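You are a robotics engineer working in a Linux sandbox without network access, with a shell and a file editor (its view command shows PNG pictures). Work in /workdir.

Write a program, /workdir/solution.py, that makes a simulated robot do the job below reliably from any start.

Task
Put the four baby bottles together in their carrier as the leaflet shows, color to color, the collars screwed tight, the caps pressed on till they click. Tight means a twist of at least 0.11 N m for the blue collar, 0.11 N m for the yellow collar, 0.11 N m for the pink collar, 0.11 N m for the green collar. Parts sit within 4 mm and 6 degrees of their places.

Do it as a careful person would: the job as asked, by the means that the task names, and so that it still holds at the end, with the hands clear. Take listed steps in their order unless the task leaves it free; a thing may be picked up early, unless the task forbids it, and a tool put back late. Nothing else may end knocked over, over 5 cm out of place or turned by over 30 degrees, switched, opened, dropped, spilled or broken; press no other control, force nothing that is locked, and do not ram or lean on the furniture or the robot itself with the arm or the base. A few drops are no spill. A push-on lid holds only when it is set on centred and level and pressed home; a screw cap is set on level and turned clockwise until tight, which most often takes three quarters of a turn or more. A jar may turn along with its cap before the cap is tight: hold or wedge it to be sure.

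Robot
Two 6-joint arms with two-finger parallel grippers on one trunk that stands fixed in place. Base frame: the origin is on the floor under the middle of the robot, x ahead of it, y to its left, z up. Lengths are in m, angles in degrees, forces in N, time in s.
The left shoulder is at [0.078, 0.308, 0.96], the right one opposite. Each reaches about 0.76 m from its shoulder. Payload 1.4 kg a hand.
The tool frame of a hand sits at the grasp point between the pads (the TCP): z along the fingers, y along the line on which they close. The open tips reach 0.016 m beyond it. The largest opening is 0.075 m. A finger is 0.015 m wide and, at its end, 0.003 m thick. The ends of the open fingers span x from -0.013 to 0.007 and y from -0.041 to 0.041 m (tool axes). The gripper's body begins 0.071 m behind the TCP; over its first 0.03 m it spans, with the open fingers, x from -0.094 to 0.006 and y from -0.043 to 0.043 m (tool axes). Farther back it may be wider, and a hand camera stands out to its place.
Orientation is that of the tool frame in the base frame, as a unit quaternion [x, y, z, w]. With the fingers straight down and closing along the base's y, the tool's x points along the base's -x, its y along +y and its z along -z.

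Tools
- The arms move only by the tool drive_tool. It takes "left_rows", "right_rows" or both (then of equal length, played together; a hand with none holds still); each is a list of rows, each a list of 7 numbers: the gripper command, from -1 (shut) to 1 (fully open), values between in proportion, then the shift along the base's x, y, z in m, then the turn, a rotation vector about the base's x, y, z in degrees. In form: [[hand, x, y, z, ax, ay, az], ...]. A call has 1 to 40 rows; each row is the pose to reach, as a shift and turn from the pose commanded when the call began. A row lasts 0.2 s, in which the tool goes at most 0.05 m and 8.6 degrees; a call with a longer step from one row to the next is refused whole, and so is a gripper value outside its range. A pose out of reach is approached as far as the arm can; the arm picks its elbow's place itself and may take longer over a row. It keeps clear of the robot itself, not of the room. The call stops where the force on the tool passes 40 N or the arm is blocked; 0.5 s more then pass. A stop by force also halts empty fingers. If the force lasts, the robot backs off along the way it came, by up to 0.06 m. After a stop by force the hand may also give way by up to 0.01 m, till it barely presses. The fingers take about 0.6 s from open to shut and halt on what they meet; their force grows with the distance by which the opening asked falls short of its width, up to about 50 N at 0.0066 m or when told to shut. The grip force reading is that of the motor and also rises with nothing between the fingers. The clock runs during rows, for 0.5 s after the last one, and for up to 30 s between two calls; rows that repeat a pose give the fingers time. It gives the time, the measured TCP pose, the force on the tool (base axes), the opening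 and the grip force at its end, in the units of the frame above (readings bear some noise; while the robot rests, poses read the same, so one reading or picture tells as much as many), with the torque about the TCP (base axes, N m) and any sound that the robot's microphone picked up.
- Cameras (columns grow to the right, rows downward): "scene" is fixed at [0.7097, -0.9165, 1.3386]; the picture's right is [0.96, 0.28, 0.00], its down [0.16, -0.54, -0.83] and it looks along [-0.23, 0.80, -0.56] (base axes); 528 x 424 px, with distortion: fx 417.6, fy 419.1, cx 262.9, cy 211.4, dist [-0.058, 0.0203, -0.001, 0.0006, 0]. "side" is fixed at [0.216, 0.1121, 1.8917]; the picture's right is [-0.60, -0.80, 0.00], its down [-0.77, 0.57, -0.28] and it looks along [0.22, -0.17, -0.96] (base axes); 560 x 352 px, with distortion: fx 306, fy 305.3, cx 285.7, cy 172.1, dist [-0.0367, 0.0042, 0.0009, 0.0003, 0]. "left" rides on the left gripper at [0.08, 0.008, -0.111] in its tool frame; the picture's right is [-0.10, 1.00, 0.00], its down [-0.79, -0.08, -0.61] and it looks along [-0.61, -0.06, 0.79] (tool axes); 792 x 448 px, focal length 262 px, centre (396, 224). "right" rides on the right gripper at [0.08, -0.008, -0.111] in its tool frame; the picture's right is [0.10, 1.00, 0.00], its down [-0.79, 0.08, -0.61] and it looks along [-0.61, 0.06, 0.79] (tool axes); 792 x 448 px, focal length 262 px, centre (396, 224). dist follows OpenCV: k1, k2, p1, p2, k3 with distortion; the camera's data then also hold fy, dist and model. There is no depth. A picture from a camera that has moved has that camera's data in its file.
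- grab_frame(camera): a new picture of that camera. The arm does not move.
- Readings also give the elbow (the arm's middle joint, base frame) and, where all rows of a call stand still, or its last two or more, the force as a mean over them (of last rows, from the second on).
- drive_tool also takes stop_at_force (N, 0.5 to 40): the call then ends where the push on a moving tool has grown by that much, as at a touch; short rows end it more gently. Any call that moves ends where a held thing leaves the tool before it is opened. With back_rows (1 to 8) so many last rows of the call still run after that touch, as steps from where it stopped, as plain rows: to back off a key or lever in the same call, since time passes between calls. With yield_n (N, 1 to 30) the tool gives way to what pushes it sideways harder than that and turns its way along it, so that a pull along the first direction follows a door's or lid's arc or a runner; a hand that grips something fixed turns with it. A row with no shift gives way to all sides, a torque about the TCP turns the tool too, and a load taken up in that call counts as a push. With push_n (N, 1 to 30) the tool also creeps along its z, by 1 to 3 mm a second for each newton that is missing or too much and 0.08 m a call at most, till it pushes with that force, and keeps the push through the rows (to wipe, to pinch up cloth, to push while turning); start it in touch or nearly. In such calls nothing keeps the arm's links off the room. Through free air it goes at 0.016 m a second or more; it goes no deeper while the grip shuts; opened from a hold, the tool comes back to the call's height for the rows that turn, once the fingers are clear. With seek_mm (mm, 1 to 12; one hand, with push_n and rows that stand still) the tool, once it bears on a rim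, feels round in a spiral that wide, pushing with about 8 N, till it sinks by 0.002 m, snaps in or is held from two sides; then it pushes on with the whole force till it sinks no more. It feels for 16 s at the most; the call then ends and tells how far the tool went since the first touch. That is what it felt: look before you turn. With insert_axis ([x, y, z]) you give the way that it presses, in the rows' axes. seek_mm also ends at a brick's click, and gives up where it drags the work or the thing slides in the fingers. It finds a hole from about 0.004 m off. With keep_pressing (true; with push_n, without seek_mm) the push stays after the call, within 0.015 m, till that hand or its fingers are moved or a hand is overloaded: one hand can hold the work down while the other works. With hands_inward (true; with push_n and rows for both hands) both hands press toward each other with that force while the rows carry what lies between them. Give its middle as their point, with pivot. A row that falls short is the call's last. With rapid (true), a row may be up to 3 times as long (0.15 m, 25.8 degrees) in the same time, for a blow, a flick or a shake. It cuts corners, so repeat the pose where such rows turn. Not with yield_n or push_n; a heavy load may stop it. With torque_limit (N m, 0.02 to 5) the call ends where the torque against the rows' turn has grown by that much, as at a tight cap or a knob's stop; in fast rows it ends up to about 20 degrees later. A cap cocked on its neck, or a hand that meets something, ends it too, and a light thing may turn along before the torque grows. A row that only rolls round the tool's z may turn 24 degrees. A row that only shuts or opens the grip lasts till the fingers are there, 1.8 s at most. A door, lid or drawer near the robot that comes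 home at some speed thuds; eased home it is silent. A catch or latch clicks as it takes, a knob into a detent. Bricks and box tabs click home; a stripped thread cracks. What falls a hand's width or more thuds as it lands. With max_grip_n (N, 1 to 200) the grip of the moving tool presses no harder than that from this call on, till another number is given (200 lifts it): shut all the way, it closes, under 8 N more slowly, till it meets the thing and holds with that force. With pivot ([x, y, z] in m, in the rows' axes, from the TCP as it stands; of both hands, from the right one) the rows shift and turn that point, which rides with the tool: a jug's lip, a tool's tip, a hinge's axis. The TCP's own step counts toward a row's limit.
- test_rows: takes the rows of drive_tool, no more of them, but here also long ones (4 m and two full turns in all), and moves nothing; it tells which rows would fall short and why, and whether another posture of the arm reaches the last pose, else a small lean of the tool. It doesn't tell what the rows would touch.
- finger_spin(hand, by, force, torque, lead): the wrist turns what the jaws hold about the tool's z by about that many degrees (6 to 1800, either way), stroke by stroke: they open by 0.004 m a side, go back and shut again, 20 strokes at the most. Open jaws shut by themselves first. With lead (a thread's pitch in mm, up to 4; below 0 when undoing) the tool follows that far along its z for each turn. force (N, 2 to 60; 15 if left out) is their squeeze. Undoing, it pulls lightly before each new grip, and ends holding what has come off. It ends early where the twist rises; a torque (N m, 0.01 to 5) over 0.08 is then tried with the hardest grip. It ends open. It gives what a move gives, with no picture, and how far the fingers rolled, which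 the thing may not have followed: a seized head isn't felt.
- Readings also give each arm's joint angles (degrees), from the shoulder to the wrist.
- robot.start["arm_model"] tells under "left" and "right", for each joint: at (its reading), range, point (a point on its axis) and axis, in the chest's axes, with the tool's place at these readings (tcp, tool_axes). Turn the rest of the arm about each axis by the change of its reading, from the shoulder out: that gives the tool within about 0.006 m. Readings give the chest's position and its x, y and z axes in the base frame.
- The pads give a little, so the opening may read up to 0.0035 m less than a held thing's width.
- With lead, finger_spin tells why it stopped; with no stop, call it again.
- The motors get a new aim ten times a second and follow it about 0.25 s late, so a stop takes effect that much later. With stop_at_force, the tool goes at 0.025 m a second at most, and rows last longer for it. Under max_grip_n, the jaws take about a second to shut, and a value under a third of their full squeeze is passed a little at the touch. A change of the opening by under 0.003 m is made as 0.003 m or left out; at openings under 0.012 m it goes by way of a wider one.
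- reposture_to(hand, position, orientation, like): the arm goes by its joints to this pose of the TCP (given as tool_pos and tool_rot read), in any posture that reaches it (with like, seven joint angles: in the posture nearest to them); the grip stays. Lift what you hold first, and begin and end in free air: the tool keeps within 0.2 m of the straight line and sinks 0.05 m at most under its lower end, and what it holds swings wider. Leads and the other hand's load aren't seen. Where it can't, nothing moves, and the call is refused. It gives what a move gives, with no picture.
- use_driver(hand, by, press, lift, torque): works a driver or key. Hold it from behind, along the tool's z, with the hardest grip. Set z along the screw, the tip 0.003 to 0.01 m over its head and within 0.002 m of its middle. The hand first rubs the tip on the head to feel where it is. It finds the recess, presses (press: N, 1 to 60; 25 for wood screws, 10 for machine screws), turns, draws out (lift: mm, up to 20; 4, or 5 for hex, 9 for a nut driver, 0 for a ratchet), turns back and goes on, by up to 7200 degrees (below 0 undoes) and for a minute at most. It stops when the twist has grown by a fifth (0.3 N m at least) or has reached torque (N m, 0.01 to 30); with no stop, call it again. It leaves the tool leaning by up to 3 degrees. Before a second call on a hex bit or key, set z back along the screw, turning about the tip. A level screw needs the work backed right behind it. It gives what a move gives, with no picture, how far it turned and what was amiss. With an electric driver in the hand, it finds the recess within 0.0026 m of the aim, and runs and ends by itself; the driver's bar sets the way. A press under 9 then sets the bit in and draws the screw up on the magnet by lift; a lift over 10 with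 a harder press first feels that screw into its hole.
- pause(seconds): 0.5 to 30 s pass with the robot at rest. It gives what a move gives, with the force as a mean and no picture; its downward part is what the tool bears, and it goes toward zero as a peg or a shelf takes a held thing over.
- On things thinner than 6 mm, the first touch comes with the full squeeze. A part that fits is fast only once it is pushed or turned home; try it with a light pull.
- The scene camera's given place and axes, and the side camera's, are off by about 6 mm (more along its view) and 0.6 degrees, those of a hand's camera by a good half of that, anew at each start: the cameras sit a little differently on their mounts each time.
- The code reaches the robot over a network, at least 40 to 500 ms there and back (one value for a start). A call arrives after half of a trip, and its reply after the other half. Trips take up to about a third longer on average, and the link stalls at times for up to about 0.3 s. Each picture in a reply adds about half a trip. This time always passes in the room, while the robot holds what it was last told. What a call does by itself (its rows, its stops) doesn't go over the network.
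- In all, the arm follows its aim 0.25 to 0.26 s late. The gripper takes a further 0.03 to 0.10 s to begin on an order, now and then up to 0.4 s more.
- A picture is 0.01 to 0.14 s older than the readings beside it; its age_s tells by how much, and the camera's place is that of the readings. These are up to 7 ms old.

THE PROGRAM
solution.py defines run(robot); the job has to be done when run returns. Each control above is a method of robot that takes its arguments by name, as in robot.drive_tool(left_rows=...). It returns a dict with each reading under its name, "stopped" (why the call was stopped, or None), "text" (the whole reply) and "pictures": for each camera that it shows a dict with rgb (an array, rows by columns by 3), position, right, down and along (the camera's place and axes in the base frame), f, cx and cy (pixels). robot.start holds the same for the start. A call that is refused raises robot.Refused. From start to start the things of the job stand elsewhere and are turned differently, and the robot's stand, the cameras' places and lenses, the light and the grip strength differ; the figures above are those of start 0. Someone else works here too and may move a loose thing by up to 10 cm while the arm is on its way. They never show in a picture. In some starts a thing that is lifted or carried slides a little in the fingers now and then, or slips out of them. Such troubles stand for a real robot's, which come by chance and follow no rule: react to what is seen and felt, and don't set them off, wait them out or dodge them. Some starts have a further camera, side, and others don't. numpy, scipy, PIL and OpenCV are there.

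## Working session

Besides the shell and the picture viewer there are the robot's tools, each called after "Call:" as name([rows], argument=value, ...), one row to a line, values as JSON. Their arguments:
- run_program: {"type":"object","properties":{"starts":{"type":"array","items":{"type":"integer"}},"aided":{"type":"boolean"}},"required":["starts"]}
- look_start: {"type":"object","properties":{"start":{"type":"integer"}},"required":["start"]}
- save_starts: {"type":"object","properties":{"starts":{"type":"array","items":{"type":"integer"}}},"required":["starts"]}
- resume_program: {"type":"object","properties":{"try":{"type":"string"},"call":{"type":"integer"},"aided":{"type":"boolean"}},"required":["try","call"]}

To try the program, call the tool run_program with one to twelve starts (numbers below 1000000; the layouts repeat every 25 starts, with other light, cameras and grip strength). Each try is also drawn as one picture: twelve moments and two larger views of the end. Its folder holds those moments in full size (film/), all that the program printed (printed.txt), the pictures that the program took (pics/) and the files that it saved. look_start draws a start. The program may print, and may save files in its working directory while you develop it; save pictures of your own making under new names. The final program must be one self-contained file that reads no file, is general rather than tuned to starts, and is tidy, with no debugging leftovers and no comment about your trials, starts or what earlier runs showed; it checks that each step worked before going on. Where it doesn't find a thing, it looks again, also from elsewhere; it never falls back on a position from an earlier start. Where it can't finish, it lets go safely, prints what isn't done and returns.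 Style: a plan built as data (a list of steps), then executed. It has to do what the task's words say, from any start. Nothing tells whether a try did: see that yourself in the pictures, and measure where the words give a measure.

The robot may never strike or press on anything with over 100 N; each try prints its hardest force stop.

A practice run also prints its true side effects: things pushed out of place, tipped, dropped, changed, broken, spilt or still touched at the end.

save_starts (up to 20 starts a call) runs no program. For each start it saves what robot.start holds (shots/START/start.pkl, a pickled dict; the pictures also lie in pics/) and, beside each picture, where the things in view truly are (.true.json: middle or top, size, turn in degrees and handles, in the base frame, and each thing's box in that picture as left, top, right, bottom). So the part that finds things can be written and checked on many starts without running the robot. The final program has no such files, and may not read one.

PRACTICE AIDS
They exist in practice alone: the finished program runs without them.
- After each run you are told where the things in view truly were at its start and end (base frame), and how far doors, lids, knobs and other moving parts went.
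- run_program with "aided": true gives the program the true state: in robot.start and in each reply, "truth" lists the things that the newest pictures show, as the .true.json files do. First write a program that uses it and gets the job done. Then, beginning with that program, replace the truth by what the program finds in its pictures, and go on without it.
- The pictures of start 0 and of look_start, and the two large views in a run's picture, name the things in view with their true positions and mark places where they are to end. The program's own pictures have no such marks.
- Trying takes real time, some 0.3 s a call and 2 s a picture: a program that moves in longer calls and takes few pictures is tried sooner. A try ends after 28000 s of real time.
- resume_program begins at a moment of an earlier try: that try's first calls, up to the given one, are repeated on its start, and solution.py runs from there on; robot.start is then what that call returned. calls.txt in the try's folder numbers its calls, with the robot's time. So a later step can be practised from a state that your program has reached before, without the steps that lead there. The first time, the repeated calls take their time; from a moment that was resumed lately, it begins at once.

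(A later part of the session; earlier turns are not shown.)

View /workdir/tmp/e2.png

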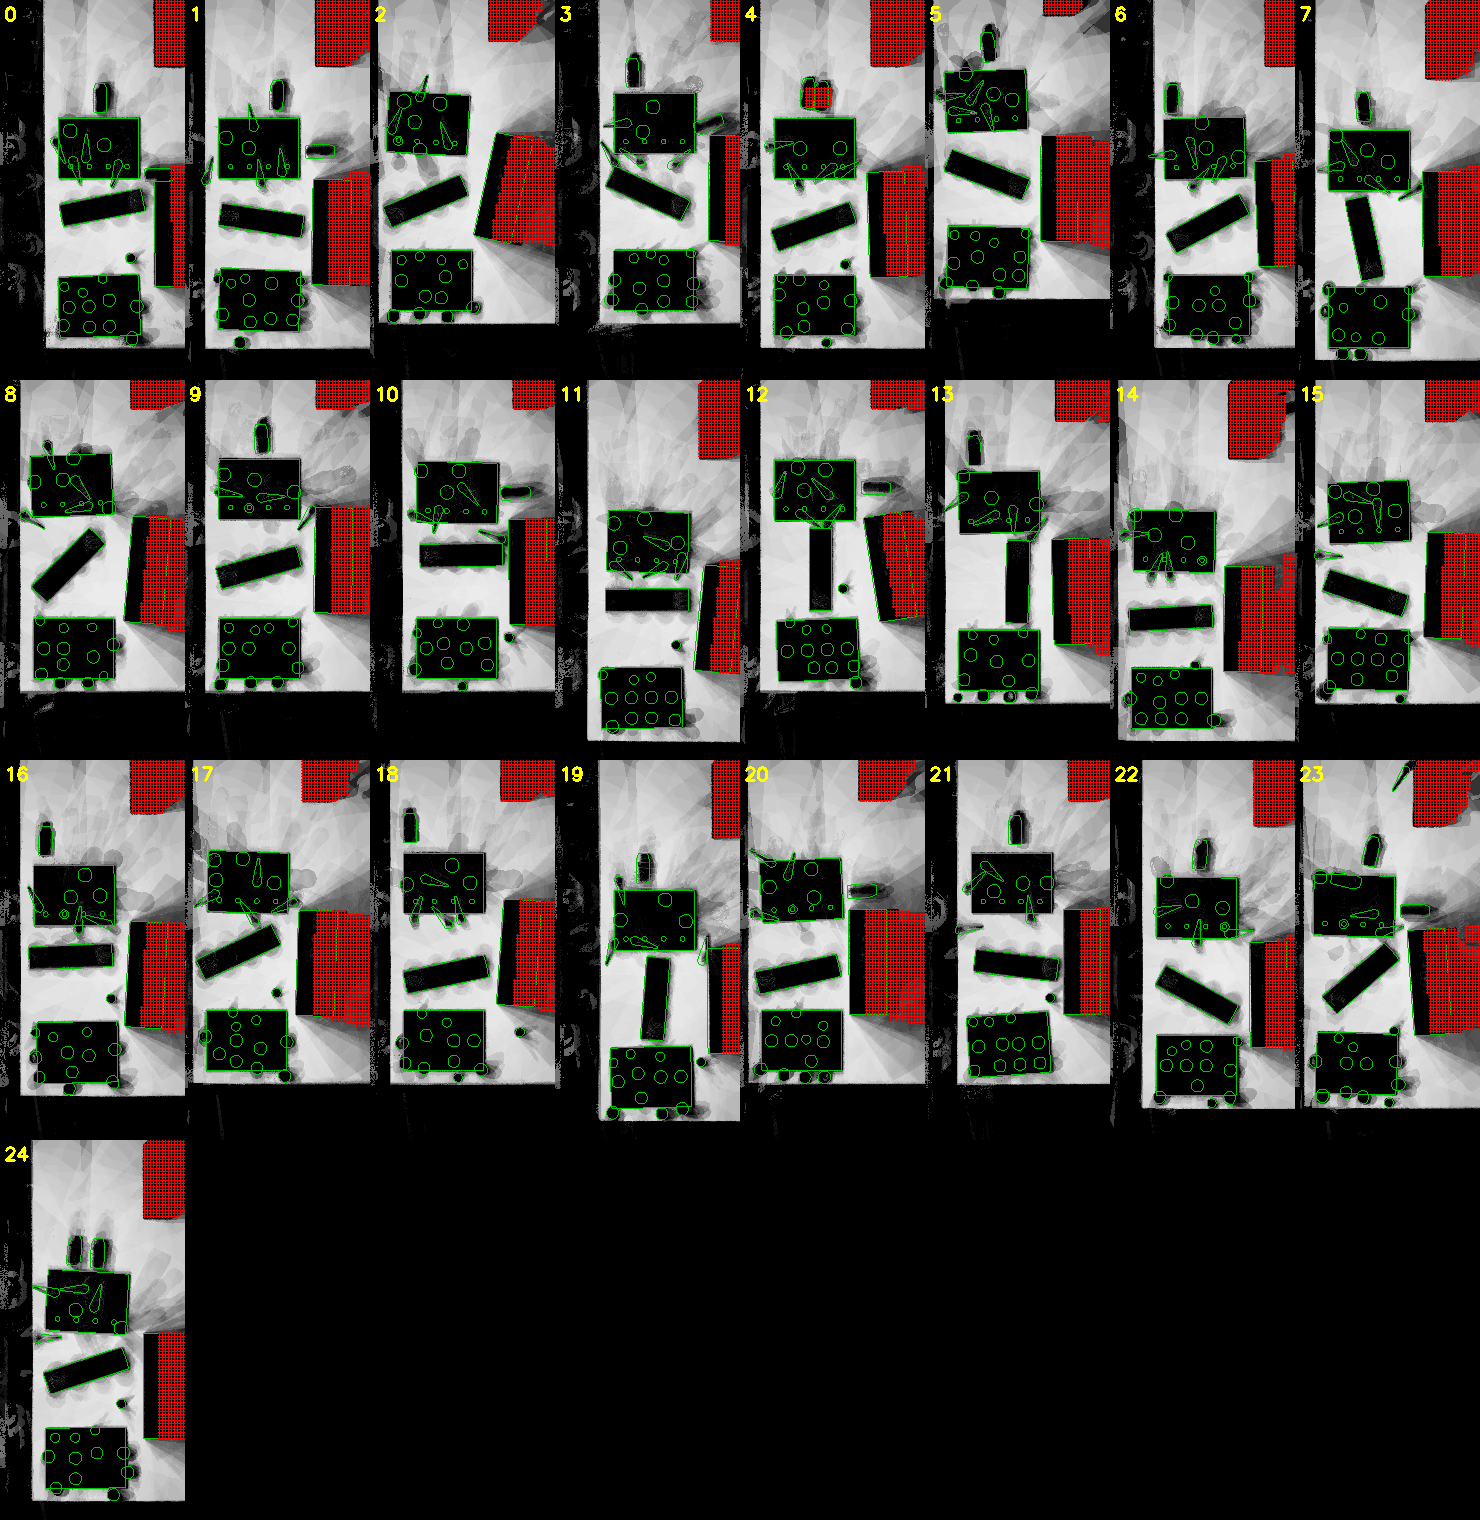

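```bash
cd /workdir && md5sum solution.py bak/final_038.py && diff -ru bak/src_038 src | head -150; wc -l src/*.py; cat t72.py
```

```text
885af2a22cec1e5f66c29f3bc3ec132b  solution.py
885af2a22cec1e5f66c29f3bc3ec132b  bak/final_038.py
diff -ru bak/src_038/g_plan.py src/g_plan.py
--- bak/src_038/g_plan.py	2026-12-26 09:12:10.739475422 +0000
+++ src/g_plan.py	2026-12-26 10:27:30.233552769 +0000
@@ -25,6 +25,8 @@
 }
 PLATFORM = np.array([0.155, 0.45, 0.865])
 AMPLE = 0.03
+# The room over floor that something unknown covers: enough for a grasp, but for a route only as a last resort.
+SCANT = 0.009
 
 
 def arm_balls(root, q, opening, finger=FINGER_POINTS):
@@ -60,7 +62,7 @@
 
     def __init__(self, arms, table):
         self.arms, self.table, self.things = arms, table, []
-        self.clutter = KDTree(np.zeros((1, 3)))
+        self.clutter = self.unknown = KDTree(np.zeros((1, 3)))
 
     def other(self, arm):
         return self.arms[arm is self.arms[0]]
@@ -92,9 +94,10 @@
         fingers = 2 * len(FINGER_POINTS)
         apart[:, fingers:] = np.minimum(apart[:, fingers:], ground[:, fingers:])
         coarse = np.r_[0:fingers:9, fingers:len(radii)]
-        clutter = self.clutter.query(points[:, coarse], distance_upper_bound=0.1)[0] - radii[coarse] - 0.02
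-        body = body_room(arm, self.other(arm), q, opening)
-        return np.min([(apart - radii).min(1), clutter.min(1), body], 0).clip(max=AMPLE), ground[:, :fingers].min(1)
+        clutter, unknown = ((tree.query(points[:, coarse], distance_upper_bound=0.1)[0] - radii[coarse]).min(1) - 0.02
+                            for tree in (self.clutter, self.unknown))
+        rooms = (apart - radii).min(1), clutter, unknown.clip(SCANT), body_room(arm, self.other(arm), q, opening)
+        return np.min(rooms, 0).clip(max=AMPLE), ground[:, :fingers].min(1)
 
     def can_push(self, arm, poses, opening, force):
         """Whether the commands for a push at poses stay within reach and off the robot's body."""
diff -ru bak/src_038/i_world.py src/i_world.py
--- bak/src_038/i_world.py	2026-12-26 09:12:10.739491762 +0000
+++ src/i_world.py	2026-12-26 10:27:30.233774749 +0000
@@ -125,6 +125,16 @@
         crowded = KDTree(points).query_ball_point(points, 0.05, return_length=True) >= 4
         self.clutter = KDTree(np.r_[points[crowded], np.zeros((1, 3))])
         self.cluttered = self.clutter.query(self.floor + 0.03 * UP, distance_upper_bound=0.04)[0] < 1
+        self.unknown = self.unknown_things(votes.share[TABLE, 0] < 30)
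+
+    def unknown_things(self, covered):
+        """Points up to a hand's width over the wide patches of the tabletop that no known thing covers."""
+        extent = cv2.rectangle(np.zeros_like(self.tabletop), cv2.boundingRect(self.tabletop), 1, cv2.FILLED)
+        apart, ground = self.distances(self.floor + 0.03 * UP, self.standing(*self.parts))
+        covered &= (cv2.erode(extent, np.ones((25, 25))) > 0) & (apart > 0.04) & (ground > 0.029)
+        wide = cv2.morphologyEx(np.uint8(covered), cv2.MORPH_OPEN, np.ones((17, 17))) > 0
+        patches = self.floor[::3, ::3][wide[::3, ::3]]
+        return KDTree(np.concatenate([np.zeros((1, 3))] + [patches + height * UP for height in (0.02, 0.05, 0.08)]))
 
     def hints(self, thing):
         """Poses off the ground at which a part may be: on a peg, or on a seat, be it home, high or cocked."""
   176 src/a_base.py
   318 src/b_arm.py
   143 src/c_calib.py
   205 src/d_shapes.py
    11 src/debug.py
   135 src/e_fit.py
   299 src/f_search.py
   169 src/g_plan.py
   286 src/h_moves.py
   298 src/i_world.py
   420 src/j_skills.py
    95 src/k_run.py
     8 src/tmp_mask.py
  2563 total
from ck import *
from lib import *
import cv2,glob
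def room(run,H):
    C=sorted(pickle.load(open(f'runs/{run}/ckpt.pkl','rb'))); H0=load(run,C[0]); W=H0.world; V=views(run,H0,range(28))
    for v in V: v.pose=v.arm.camera_at(v.angles)
    votes=Votes(V,SEARCH_BOX[0],SEARCH_BOX[1]-0.132*UP)
    return W,votes,W.unknown_things(votes.share[TABLE,0]<30)
if __name__=='__main__':
  tiles=[]; seen=set()
  for f in sorted(glob.glob('runs/03[2-7]_start*/ckpt.pkl'))[::-1]:
    run=f.split('/')[1]; lay=int(run.split('start')[1])%25
    if lay in seen or run.startswith('036'): continue
    seen.add(lay); W,votes,U=room(run,None)
    sh=votes.share[TABLE,0]; im=np.dstack([np.uint8(sh*2.5)]*3)
    px=lambda p:np.round((p-W.floor[0,0])[:,:2]/0.004).astype(np.int32)
    for t in W.standing():
        cv2.drawContours(im,[cv2.convexHull(px(apply(t.pose,t.shape.surface(6*MM)[0])))],0,(0,200,0),1)
    for p in px(U.data[1:]): cv2.circle(im,tuple(map(int,p)),1,(0,0,255),-1)
    im=im[::-1].copy(); cv2.putText(im,str(lay),(4,20),0,.6,(0,255,255),2); tiles.append((lay,im))
  tiles=[t for _,t in sorted(tiles,key=lambda t:t[0])]; n=8
  while len(tiles)%n: tiles.append(0*tiles[0])
  cv2.imwrite('tmp/e2.png',np.vstack([np.hstack(tiles[i:i+n]) for i in range(0,len(tiles),n)]))
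```

```bash
cd /workdir && cat src/i_world.py src/g_plan.py
```

```text
# ---------------------------------------------------------------- the workplace

TABLE_HEIGHT = 0.74
SEARCH_BOX = np.array([[0.12, -0.66, TABLE_HEIGHT], [0.86, 0.86, TABLE_HEIGHT + 0.136]])
SEARCH_ORDER = (("carrier", "cap"), ("board", "bottle"), ("collar", "tube"), ("nipple",))
PLAIN = {"tube": "teal", "nipple": "beige"}
# Over the bottle's foot (mm): where each part comes to rest, and where it ends once it is screwed or pressed home.
SEATS = {"bottle": (0, 0), "tube": (18.4, 18.4), "nipple": (120, 120), "collar": (113, 107), "cap": (122, 120)}
# How far over its seat a part is clear of the others, and how far over it the last look is taken (mm).
DEPTHS = {"bottle": (34, 34), "tube": (107, 32), "nipple": (20, 19), "collar": (57, 15), "cap": (48, 12)}
WELL_FLOOR = 4 * MM
ASKEW = np.concatenate([shift(z=np.array([0, 10, 20]) * MM)]
                       + [turn(2, np.arange(0, 360, 45) * DEG) @ turn(1, tilt * DEG) for tilt in (12, 24)])
# The share of a thing's edges that a picture has to bear out; many of a held carrier's are white on white.
SEEN, FAINTLY_SEEN = 0.33, 0.2
FEW_EDGES = 60


class Workplace(Scene):
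    """Knows where the things are, and keeps that up to date from pictures."""

    def __init__(self, arms):
        super().__init__(arms, TABLE_HEIGHT)
        self.carrier, self.boards = Thing("carrier", "white"), [Thing("board", "wood"), Thing("board", "wood")]
        self.parts = [Thing(kind, PLAIN.get(kind, colour)) for kind in PARTS for colour in COLOURS]
        self.things = [self.carrier, *self.boards, *self.parts]
        self.stacks, self.fast = {colour: [] for colour in COLOURS}, set()
        self.floor = self.tabletop = self.cluttered = None

    def seat(self, kind, colour, home=False):
        """Where a part goes in the bottle of a colour."""
        below, depth = self.stacks[colour][:PARTS.index(kind)], DEPTHS[kind][0] * MM
        if kind == "bottle":
            well = self.carrier.shape.places[COLOURS.index(colour)]
            return Spot(shift(*well + WELL_FLOOR * UP), [self.carrier], depth)
        return Spot(shift(z=SEATS[kind][home] * MM), below + [self.carrier], depth)

    def spot_of(self, thing):
        """Where a thing lies: in the open, or on one of the bottles."""
        for stack in self.stacks.values():
            if stack and thing not in stack and np.hypot(*(thing.middle - stack[0].middle)[:2]) < 0.02:
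                return Spot(invert(stack[0].pose) @ thing.pose, stack + [self.carrier])
        return Spot(thing.pose)

    def loose(self, kind, colour):
        """The parts that could go into the bottle of a colour next."""
        return [part for part in self.parts if part.kind == kind and part.colour == PLAIN.get(kind, colour)
                and not any(part in stack for stack in self.stacks.values())]

    def riders(self, thing):
        if thing is self.carrier:
            return [part for stack in self.stacks.values() for part in stack]
        return next((stack[1:] for stack in self.stacks.values() if stack[:1] == [thing]), [])

    def move(self, thing, pose):
        for rider in self.riders(thing):
            rider.pose = rigid(pose @ invert(thing.pose) @ rider.pose)
        thing.pose = rigid(pose)

    def ground_under(self, points):
        """The height of the table or a board under points."""
        ground = np.full(len(points), self.table)
        for board in self.boards:
            if board.pose is not None:
                over = (np.abs(apply(invert(board.pose), points)[:, :2]) < board.shape.half[:2]).all(1)
                ground[over] += 2 * board.shape.half[2]
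        return ground

    def height_of(self, thing, pose):
        """How far a thing at a pose would float over the ground."""
        points = apply(pose, thing.shape.surface(3 * MM)[0])
        return (points[:, 2] - self.ground_under(points)).min() if thing.kind in PARTS else pose[2, 3] - self.table

    def grounded(self, thing):
        """A thing's pose, put right by how it can rest: set down if it nearly does, and straight on flat ground."""
        pose, middle = thing.pose, shift(*thing.shape.middle)
        points = apply(pose, thing.shape.surface(6 * MM)[0])
        propped = thing.kind in PARTS and (np.ptp(self.ground_under(points)) > 0
                                           or self.distances(points, self.standing(thing))[0].min() < 2 * MM)
        change = min((tilt * DEG - thing.tilt for tilt in (0, LYING.get(thing.kind, 0), 180)), key=abs)
        if abs(change) * thing.shape.reach < (1.5 if propped else 12) * MM:
            pose = nudged(pose @ middle, rotvec=change * unit(np.cross(UP, pose[:3, 2]))) @ invert(middle)
        height = self.height_of(thing, pose)
        lowest, highest = (-2 * MM, 4 * MM) if propped else (-12 * MM, 8 * MM)
        return nudged(pose, -max(height, lowest) * UP) if -12 * MM < height < highest else pose

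    def set_down(self, thing):
        self.move(thing, self.grounded(thing))

    def on_floor(self, picture, points):
        """The values of a map of the floor at points."""
        cells = np.round((points[..., :2] - self.floor[0, 0, :2]) / Votes.CELL).astype(int)
        return picture[cells[..., 1].clip(0, picture.shape[0] - 1), cells[..., 0].clip(0, picture.shape[1] - 1)]

    def floor_room(self, mover, boards=False):
        """Maps of the distance to the nearest thing, and to the nearest edge of the table or a board."""
        things, edges = np.ones_like(self.tabletop), cv2.erode(self.tabletop, np.ones((5, 5)))
        things[(np.abs(self.floor[..., :2]) < PLATFORM[:2] + 0.03).all(-1) | self.cluttered] = 0
        for thing in self.standing(mover, *self.riders(mover)):
            points = apply(thing.pose, thing.shape.surface(6 * MM)[0])
            outline = cv2.convexHull(np.round((points - self.floor[0, 0])[:, :2] / Votes.CELL).astype(np.int32))
            if thing.kind == "board":
                cv2.drawContours(edges, [outline], 0, 0, cv2.FILLED if boards else 1)
            else:
                cv2.fillConvexPoly(things, outline, 0)
        return [cv2.distanceTransform(free, cv2.DIST_L2, 5) * Votes.CELL for free in (things, edges)]

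    def learn_room(self, views, points):
        """Note the tabletop, the leaflet and whatever else stands about, from the first survey."""
        for arm in self.arms:
            arm.palette = learn_palette([view for view in views if view.arm is arm], self.table)
        votes = Votes(views, SEARCH_BOX[0], SEARCH_BOX[1] - 0.132 * UP)
        bare = cv2.morphologyEx(np.uint8(votes.share[TABLE, 0] > 55), cv2.MORPH_OPEN, np.ones((4, 4)))
        self.floor = votes.floor
        self.tabletop = cv2.fillConvexPoly(np.zeros_like(bare), cv2.convexHull(cv2.findNonZero(bare)), 1)
        self.locate(views)
        self.things = [thing for thing in self.things if thing.kind != "leaflet"]
        self.things.append(leaflet_among(points, self.table, views))
        apart, ground = self.distances(points, self.standing())
        for arm in self.arms:
            apart = np.minimum(apart, KDTree(arm_balls(arm.root, arm.parked, FULL_OPEN)[0]).query(points)[0] - 0.06)
        points = points[(apart > 0.025) & (ground > 0.02) & (points[:, 0] > PLATFORM[0] + 0.03)]
        crowded = KDTree(points).query_ball_point(points, 0.05, return_length=True) >= 4
        self.clutter = KDTree(np.r_[points[crowded], np.zeros((1, 3))])
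        self.cluttered = self.clutter.query(self.floor + 0.03 * UP, distance_upper_bound=0.04)[0] < 1
        self.unknown = self.unknown_things(votes.share[TABLE, 0] < 30)

    def unknown_things(self, covered):
        """Points up to a hand's width over the wide patches of the tabletop that no known thing covers."""
        extent = cv2.rectangle(np.zeros_like(self.tabletop), cv2.boundingRect(self.tabletop), 1, cv2.FILLED)
        apart, ground = self.distances(self.floor + 0.03 * UP, self.standing(*self.parts))
        covered &= (cv2.erode(extent, np.ones((25, 25))) > 0) & (apart > 0.04) & (ground > 0.029)
        wide = cv2.morphologyEx(np.uint8(covered), cv2.MORPH_OPEN, np.ones((17, 17))) > 0
        patches = self.floor[::3, ::3][wide[::3, ::3]]
        return KDTree(np.concatenate([np.zeros((1, 3))] + [patches + height * UP for height in (0.02, 0.05, 0.08)]))

    def hints(self, thing):
        """Poses off the ground at which a part may be: on a peg, or on a seat, be it home, high or cocked."""
        poses = [peg.pose for peg in self.standing() if peg.kind == "peg" and thing.kind == "tube"]
        for colour, stack in self.stacks.items():
            if (PARTS[len(stack):][:1] == (thing.kind,) and thing in self.loose(thing.kind, colour)
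                    and self.carrier.pose is not None):
                poses += list(self.seat(thing.kind, colour).pose @ ASKEW)
        return poses

    def find(self, things, votes, effort):
        """Search for things that look alike; those that are not borne out stay lost."""
        allowed = cv2.dilate(self.tabletop, np.ones((11, 11))) > 0
        trials = [replace(thing) for thing in things]
        search(trials, votes, self.standing(*things, *self.riders(things[0])), allowed, self.hints(things[0]), effort)
        for thing, trial in zip(things, trials):
            if trial.pose is not None and trial.worth > (SURE if thing.kind in PARTS and effort == 1 else 0.2):
                thing.pose = trial.pose if thing.pose is None else thing.pose
                self.move(thing, trial.pose)
                if thing.kind not in PARTS:
                    self.set_down(thing)

    def locate(self, views):
        """Search the views for the things whose places are not known."""
        known = self.standing()
        for effort, kinds in product((1, 3), SEARCH_ORDER):
            lost = [thing for thing in self.things if thing.pose is None and thing.kind in kinds]
            votes = Votes(views, *SEARCH_BOX, self.standing()) if lost else None
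            for _, alike in groupby(lost, key=str):
                alike = list(alike)
                self.find(alike, votes, effort)
                if alike[0].kind == "board" and alike[0].pose is not None:
                    self.things = [thing for thing in self.things if thing.kind != "peg"]
                    self.things += pegs_on([b for b in self.boards if b.pose is not None], views, self.standing())
        for part in self.standing(*known):
            if part.kind in PARTS:
                self.set_down(part)

    def refit(self, thing, views):
        """Fit a thing anew to views from several sides; returns whether they bear it out."""
        worth, pose = polished(thing, thing.pose, views, self.standing())
        found = worth > (0.3 if thing.kind in PARTS else 0.2)
        if found:
            self.move(thing, pose)
            self.set_down(thing)
        return found

    def review(self, views):
        """Check the known things against new views, and search for those that are gone."""
        if self.carrier.pose is not None and not self.refit(self.carrier, views):
            self.find([self.carrier], Votes(views, *SEARCH_BOX), 3)
        for colour, stack in self.stacks.items():
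            while stack and not self.sits(stack[-1], colour, views, 1.5):
                stack.pop()
        for thing in self.standing(self.carrier, *self.riders(self.carrier)):
            if thing.kind in (*PARTS, "board") and not self.refit(thing, views):
                thing.pose = None
        self.locate(views)
        for kind, (colour, stack) in product(PARTS, self.stacks.items()):
            if len(stack) == PARTS.index(kind) and self.carrier.pose is not None:
                seat = self.seat(kind, colour).pose
                stack += [part for part in self.loose(kind, colour) if part.pose is not None
                          and np.linalg.norm((part.pose - seat)[:3, 3]) < 0.01 and self.sits(part, colour, views)][:1]
        self.fast &= set(self.riders(self.carrier))

    def fit(self, thing, views, leeway, moves):
        """The best fit of a thing with its riders; if the first is poor, more set out from other poses."""
        others = self.standing() + [arm.load for arm in self.arms if arm.load]
        riders, middle, best, worth = self.riders(thing), shift(*thing.shape.middle), None, -np.inf
        others = [other for other in others if other is not thing and other not in riders]
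        for move in [np.zeros(6), *moves]:
            motion = nudged(thing.pose @ middle, move[:3], move[3:]) @ invert(thing.pose @ middle)
            members = [replace(member, pose=motion @ member.pose) for member in [thing, *riders]]
            fit = fit_edges(members[0], views, others, leeway, 4, 9, members[1:])
            fit.support *= fit.edges / (fit.edges + 8)
            distance = np.linalg.norm(apply(fit.pose, thing.shape.middle) - thing.middle)
            doubt = min(distance / (7 * MM), 1) / np.sqrt(fit.edges + 1)
            if fit.support - doubt > worth + 0.02:
                best, worth = fit, fit.support - doubt
            if best.support > (0.6 if thing.kind == "tube" else 0.5):
                break
        return best

    def shown(self, thing, views):
        """How many edge points of a thing and its riders the views would show."""
        others = self.standing() + [arm.load for arm in self.arms if arm.load]
        return sum(len(joint_contour(view, thing, self.riders(thing), others)[0]) for view in views)

    def sight(self, thing, views, gone=SEEN):
        """Correct a standing thing's pose from near views; returns how well they bear it out (0 if it is hidden)."""
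        if self.shown(thing, views) < FEW_EDGES:
            return 0.0
        upright, middle = thing.tilt < 2.5 * DEG, shift(*thing.shape.middle)
        if upright:
            self.move(thing, nudged(thing.pose @ middle, rotvec=np.cross(thing.pose[:3, 2], UP)) @ invert(middle))
        tilt = (0.3 if upright else 2.5) * DEG
        moves = [[size * np.cos(angle), size * np.sin(angle), 0, 0, 0, 0]
                 for size in (3.5 * MM, 7 * MM) for angle in np.arange(6) * 60 * DEG + 150 * size]
        fit = self.fit(thing, views, [2.5 * MM, 2.5 * MM, 1 * MM, tilt, tilt, 2.5 * DEG], moves)
        if fit.support < gone:
            raise Failed(f"the {thing} is not where it was")
        if fit.support >= SEEN:
            self.move(thing, fit.pose)
        return fit.support

    def sight_load(self, arm, view):
        """Correct how a hand holds its load, which may have slid or swung between the pads.

        A small change along the camera's ray is as likely the picture's error, and is taken only in part."""
        axes = np.kron(np.eye(2), view.tool[:3, :3])
        leeway = axes @ np.diag([3 * MM, 1 * MM, 3 * MM, 2 * DEG, 6 * DEG, 2 * DEG]) ** 2 @ axes.T
        arm.load.pose = view.tool @ arm.hold
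        lever = apply(arm.hold, arm.load.shape.middle)
        slips = np.random.default_rng(0).normal(0, np.geomspace(0.5, 4, 90)[:, None] * [3 * MM, 3 * MM, 7 * DEG])
        moves = [axes @ np.r_[[x, 0, z] + np.cross([0, swing, 0], lever), 0, swing, 0] for x, z, swing in slips]
        fit = self.fit(arm.load, [view], leeway, moves)
        if fit.support < (FAINTLY_SEEN if arm.load is self.carrier else SEEN):
            raise Failed(f"the {arm.load} does not show in the fingers as it should")
        seen, expected = (apply(pose, arm.load.shape.middle) for pose in (fit.pose, view.tool @ arm.first_hold))
        ray = unit(seen - view.eye)
        depth = (expected - seen) @ ray
        arm.load.pose = nudged(fit.pose, 0.6 * ray * depth / (1 + (depth / (4.5 * MM)) ** 4))
        arm.hold = invert(view.tool) @ arm.load.pose

    def sits(self, part, colour, views, leniency=1.0):
        """Whether the views show a part on its seat; if so, it is taken to be just there."""
        low, high = SEATS[part.kind][1] * MM, SEATS[part.kind][part in self.fast] * MM
        base = self.seat(part.kind, colour).base[0]
        self.sight(base, best_views(base, views, self.standing(*self.riders(base)), 4), gone=0)
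        seat, others = self.seat(part.kind, colour, True).pose, self.standing(part)
        trials = [replace(part, pose=seat @ shift(z=rise)) for rise in np.arange(0, high - low + MM, 3 * MM)]
        views = best_views(trials[0], views, others, 6)
        fit = max((fit_edges(trial, views, others, [2 * MM] * 3 + [3 * DEG] * 3, 3, 9) for trial in trials),
                  key=attrgetter("support"))
        miss = apply(invert(seat) @ fit.pose, part.shape.middle) - part.shape.middle
        rise = np.clip(miss[2], 0, high - low)
        play = np.array([4.5, 4.5, 3] if part.kind == "bottle" else [3, 3, 3]) * MM
        error = max(*np.abs(miss - rise * UP) / play, angle_between(fit.pose[:3, 2], seat[:3, 2]) / (5 * DEG))
        if fit.edges < FEW_EDGES or fit.support * leniency < SEEN or error > leniency:
            return False
        self.move(part, seat @ shift(*miss[:2] * (part.kind == "bottle"), rise))
        return True

    def viewpoints(self, arm, thing):
        """Poses from which a hand's camera sees a thing well, the handiest first, each from a new side."""
        heading = np.arctan2(*(thing.middle - arm.root[:3, 3])[1::-1]) / DEG
        poses = np.array([tool_pose((0, 0, 0), heading + swing, lean, roll)
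                          for swing, lean, roll in product((0, -40, 40), (10, 30, 50), (0, -50, 50))])
        cameras = poses @ arm.mount
        rays = cameras[:, :3, :3] @ unit([0, -0.35, 1])
        poses[:, :3, 3] = thing.middle - (0.22 + thing.shape.reach) * rays - cameras[:, :3, 3]
        q, costs = reach_costs(self, arm, poses, 4 * MM)
        costs += np.where(self.travel_room(arm, q, FULL_OPEN) > 0.015, np.abs(rays[:, 2] + 0.7), np.inf)
        points = apply(thing.pose, thing.shape.surface(thing.shape.reach / 2)[0])
        for k in np.flatnonzero(np.isfinite(costs)):
            eye = (poses[k] @ arm.mount)[:3, 3]
            costs[k] += 4 * sum(blocked(other, eye, points, 0).mean() for other in self.standing(thing)
                                if other.kind in PARTS and other not in self.riders(thing))
        while np.isfinite(costs).any():
            yield poses[costs.argmin()]
            costs[rays @ rays[costs.argmin()] > np.cos(25 * DEG)] = np.inf


# ---------------------------------------------------------------- room to move

def finger_points():
    levels = np.array([16.5, 11, 5, -1, -7, -13, -21, -29, -38, -45, -52, -61])
    backs = np.interp(levels, (-52, -38, -12, 16.5), (-88, -54, -30, -5.5))
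    thick = np.interp(levels, (-52, -38, -12, 16.5), (24, 19, 8, 2.5))
    return MM * np.array([(x, y, z) for z, back, t in zip(levels, backs, thick) for y in (0, t)
                          for x in np.linspace(back, 6.3, int((6.3 - back) / (9 if z > -15 else 16)) + 2)])


FINGER_POINTS = finger_points()
FINGER_EDGES = MM * np.r_[np.linspace((-5.5, 2.5, 16.5), (-88, 24, -52), 6),
                          np.linspace((6.3, 2.5, 16.5), (6.3, 24, -52), 3)]
# Balls that cover the arm, as x, y, z and radius (mm) in the frames of chain().
BALLS = {
    6: [(x, y, -75, 15) for x in (-81, -62, -44, -25, -7) for y in (-31, -10, 10, 31)]
    + [(-44, 0, z, 32) for z in range(-105, -190, -20)] + [(-75, 0, -102, 26), (86, 0, -121, 22)]
    + [(x, 0, -123, 12) for x in range(-5, 70, 16)],
    4: [(-45, 0, 0, 36), (-72, 0, 0, 36)],
    3: [(0, 0, 0, 42), (-50, 0, 20, 32)],
    2: [(-60, 0, z, 36) for z in range(50, 230, 35)] + [(0, 0, 0, 48)],
    1: [(0, 0, z, 42) for z in range(80, 240, 40)],
}
PLATFORM = np.array([0.155, 0.45, 0.865])
AMPLE = 0.03
# The room over floor that something unknown covers: enough for a grasp, but for a route only as a last resort.
SCANT = 0.009


def arm_balls(root, q, opening, finger=FINGER_POINTS):
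    """Centres and radii of balls that cover an arm; the fingers' points come first."""
    frames = chain(root, q)
    finger = finger + [0, opening / 2, 0]
    groups = [(6, np.c_[np.r_[finger, finger * [1, -1, 1]], np.zeros(2 * len(finger))])]
    groups += [(link, np.array(balls) * MM) for link, balls in BALLS.items()]
    return (np.concatenate([apply(frames[..., link, :, :], balls[:, :3]) for link, balls in groups], -2),
            np.concatenate([balls[:, 3] for _, balls in groups]))


def body_room(arm, other, q, opening):
    """How far an arm keeps from where it would halt short of the platform, itself or the parked other arm."""
    points, radii = arm_balls(arm.nominal_root, q - arm.offset, opening, FINGER_EDGES)
    hand, upper_arm = np.s_[:-len(BALLS[2] + BALLS[1])], np.s_[:-len(BALLS[1])]
    gaps = np.linalg.norm(np.maximum(np.abs(points) - PLATFORM, 0), axis=2) - radii
    room = gaps[:, upper_arm].min(1) - 0.018
    frames = chain(arm.nominal_root, q - arm.offset)
    for link, low, high, reserve in ((0, -0.1, -0.02, 0.062), (1, 0, LINKS[1, 2], 0.045)):
        local = apply(invert(frames[:, link]), points[:, hand])
        local[..., 2] -= local[..., 2].clip(low, high)
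        room = np.minimum(room, (np.linalg.norm(local, axis=2) - radii[hand]).min(1) - reserve)
    centres, sizes = arm_balls(other.nominal_root, other.parked - other.offset, FULL_OPEN, FINGER_EDGES)
    close = np.linalg.norm(frames[:, 6, None, :3, 3] - centres, axis=2).min(1) < 0.3
    gaps = np.linalg.norm(points[close, :, None] - centres, axis=3) - radii[:, None] - sizes
    room[close] = np.minimum(room[close], gaps.min((1, 2), initial=1) - 0.038)
    return room


class Scene:
    """What stands in the workplace, and how much room it leaves."""

    def __init__(self, arms, table):
        self.arms, self.table, self.things = arms, table, []
        self.clutter = self.unknown = KDTree(np.zeros((1, 3)))

    def other(self, arm):
        return self.arms[arm is self.arms[0]]

    def standing(self, *besides):
        """The things whose places are known and that no hand holds."""
        besides += tuple(arm.load for arm in self.arms)
        return [thing for thing in self.things if thing.pose is not None and thing not in besides]

    def distances(self, points, things, base=()):
        """From points to the nearest of the things, and to the ground: table, boards and the things of base."""
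        flat = points.reshape(-1, 3)
        apart, ground = np.full(len(flat), 1.0), flat[:, 2] - self.table
        low, high = flat.min(0), flat.max(0)
        for thing in things:
            extent = apply(thing.pose, thing.shape.surface(thing.shape.reach / 2)[0])
            first, last = extent.min(0) - 0.07, extent.max(0) + 0.07
            if (first < high).all() and (last > low).all():
                near = np.flatnonzero((flat[:, 0] > first[0]) & (flat[:, 0] < last[0]) & (flat[:, 1] > first[1])
                                      & (flat[:, 1] < last[1]) & (flat[:, 2] < last[2]))
                out = ground if thing.kind == "board" or thing in base else apart
                out[near] = np.minimum(out[near], thing.shape.distance(apply(invert(thing.pose), flat[near])))
        return apart.reshape(points.shape[:-1]), ground.reshape(points.shape[:-1])

    def clearance(self, arm, q, opening, part=None, base=()):
        """How near an arm comes to anything but its part, and how near its fingers come to the ground."""
        points, radii = arm_balls(arm.root, q, opening)
        apart, ground = self.distances(points, self.standing(part), base)
        fingers = 2 * len(FINGER_POINTS)
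        apart[:, fingers:] = np.minimum(apart[:, fingers:], ground[:, fingers:])
        coarse = np.r_[0:fingers:9, fingers:len(radii)]
        clutter, unknown = ((tree.query(points[:, coarse], distance_upper_bound=0.1)[0] - radii[coarse]).min(1) - 0.02
                            for tree in (self.clutter, self.unknown))
        rooms = (apart - radii).min(1), clutter, unknown.clip(SCANT), body_room(arm, self.other(arm), q, opening)
        return np.min(rooms, 0).clip(max=AMPLE), ground[:, :fingers].min(1)

    def can_push(self, arm, poses, opening, force):
        """Whether the commands for a push at poses stay within reach and off the robot's body."""
        q = arm.solve(poses)[0]
        q = q + arm.give(q, force)
        return (arm.solve(forward(arm.root, q))[1] > 0) & (body_room(arm, self.other(arm), q, opening) > 4 * MM)

    def load_clearance(self, thing, poses, base=()):
        """How near a carried thing comes to other things, and to the ground."""
        points = apply(poses, thing.shape.surface(min(thing.shape.reach / 4, 0.016))[0])
        apart, ground = self.distances(points, self.standing(thing), base)
        return apart.min(1), ground.min(1)

    def travel_room(self, arm, q, opening):
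        """The room that an arm and its load have on the way."""
        room = np.minimum(*self.clearance(arm, q, opening))
        if arm.load:
            room = np.minimum(room, np.minimum(*self.load_clearance(arm.load, forward(arm.root, q) @ arm.hold)))
        return room

    def passable(self, arm, opening, start, end, margin, ends):
        """Whether the straight way through the joints keeps a margin, which narrows to the room at its two ends."""
        tips = forward(arm.root, np.array([start, end]))[:, :3, 3]
        length = np.linalg.norm(tips[1] - tips[0]) + 0.15 * np.abs(end - start).max()
        share = np.linspace(0, 1, int(length / 0.012) + 3)
        needed = np.minimum(margin, np.minimum(ends[0] + 0.1 * length * share, ends[1] + 0.1 * length * (1 - share)))
        q = start + share[:, None] * (end - start)
        return all((self.travel_room(arm, q[part], opening) >= needed[part]).all() for part in (np.s_[1::4], np.s_[:]))

    def waypoints(self, arm, start, goal, count):
        """Random joint angles between and around two sets: higher, to the side, and leaning outward."""
        random = np.random.default_rng(count)
        q = start + random.choice([0, 0, 0.2, 0.5, 0.8, 1, 1], (count, 1)) * (goal - start)
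        q[:, 4:] *= random.choice([1, 1, 0.5, 0], (count, 2))
        poses, size = forward(arm.root, q), random.uniform(0.15, 1, (count, 1))
        across = unit(np.cross(poses[:, :3, 3] - arm.root[:3, 3], UP))
        poses[:, :3, :3] = (Rotation.from_rotvec(across * size * random.uniform(-0.3, 0.9, (count, 1))).as_matrix()
                            @ poses[:, :3, :3])
        poses[:, :3, 3] += size * random.uniform([-0.13, -0.13, -0.02], [0.13, 0.13, 0.2], (count, 3))
        q, room = arm.solve(poses)
        return q[room > 0]

    def route(self, arm, goal, opening):
        """Joint angles by way of which an arm gets to the goal's: two trees grow till they share a waypoint."""
        def length(a, b):
            return np.linalg.norm((a - b) * [1, 1.3, 1, 0.6, 0.5, 0.3], axis=-1)

        for margin, count in ((0.018, 200), (0.014, 600), (0.007, 900)):
            nodes = np.array([arm.q, goal])
            rooms = self.travel_room(arm, nodes, opening) - 3 * MM
            passable = cache(lambda i, j: self.passable(arm, opening, nodes[i], nodes[j], margin, rooms[[i, j]]))
            if passable(0, 1):
                return [goal]
            more = self.waypoints(arm, *nodes, count)
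            more = more[self.travel_room(arm, more, opening) > margin + 2 * MM]
            nodes = np.r_[nodes, more[np.argsort(length(more, nodes[0]) + length(more, goal))]]
            rooms, trees = np.r_[rooms, np.ones(len(more))], [{0: [0]}, {1: [1]}]
            for new in range(2, len(nodes)):
                for root, tree in enumerate(trees):
                    near = [root] + sorted(tree, key=lambda old: length(nodes[old], nodes[new]))[:2]
                    for old in islice((old for old in near if passable(old, new)), 1):
                        tree[new] = tree[old] + [new]
                if all(new in tree for tree in trees):
                    rest, path = trees[0][new][1:-1] + trees[1][new][::-1], [0]
                    while rest:
                        far = max(k for k in range(len(rest)) if k == 0 or passable(path[-1], rest[k]))
                        path, rest = path + [rest[far]], rest[far + 1:]
                    return list(nodes[path[1:]])
        raise Hindered(f"the {arm.name} arm finds no clear way")
```

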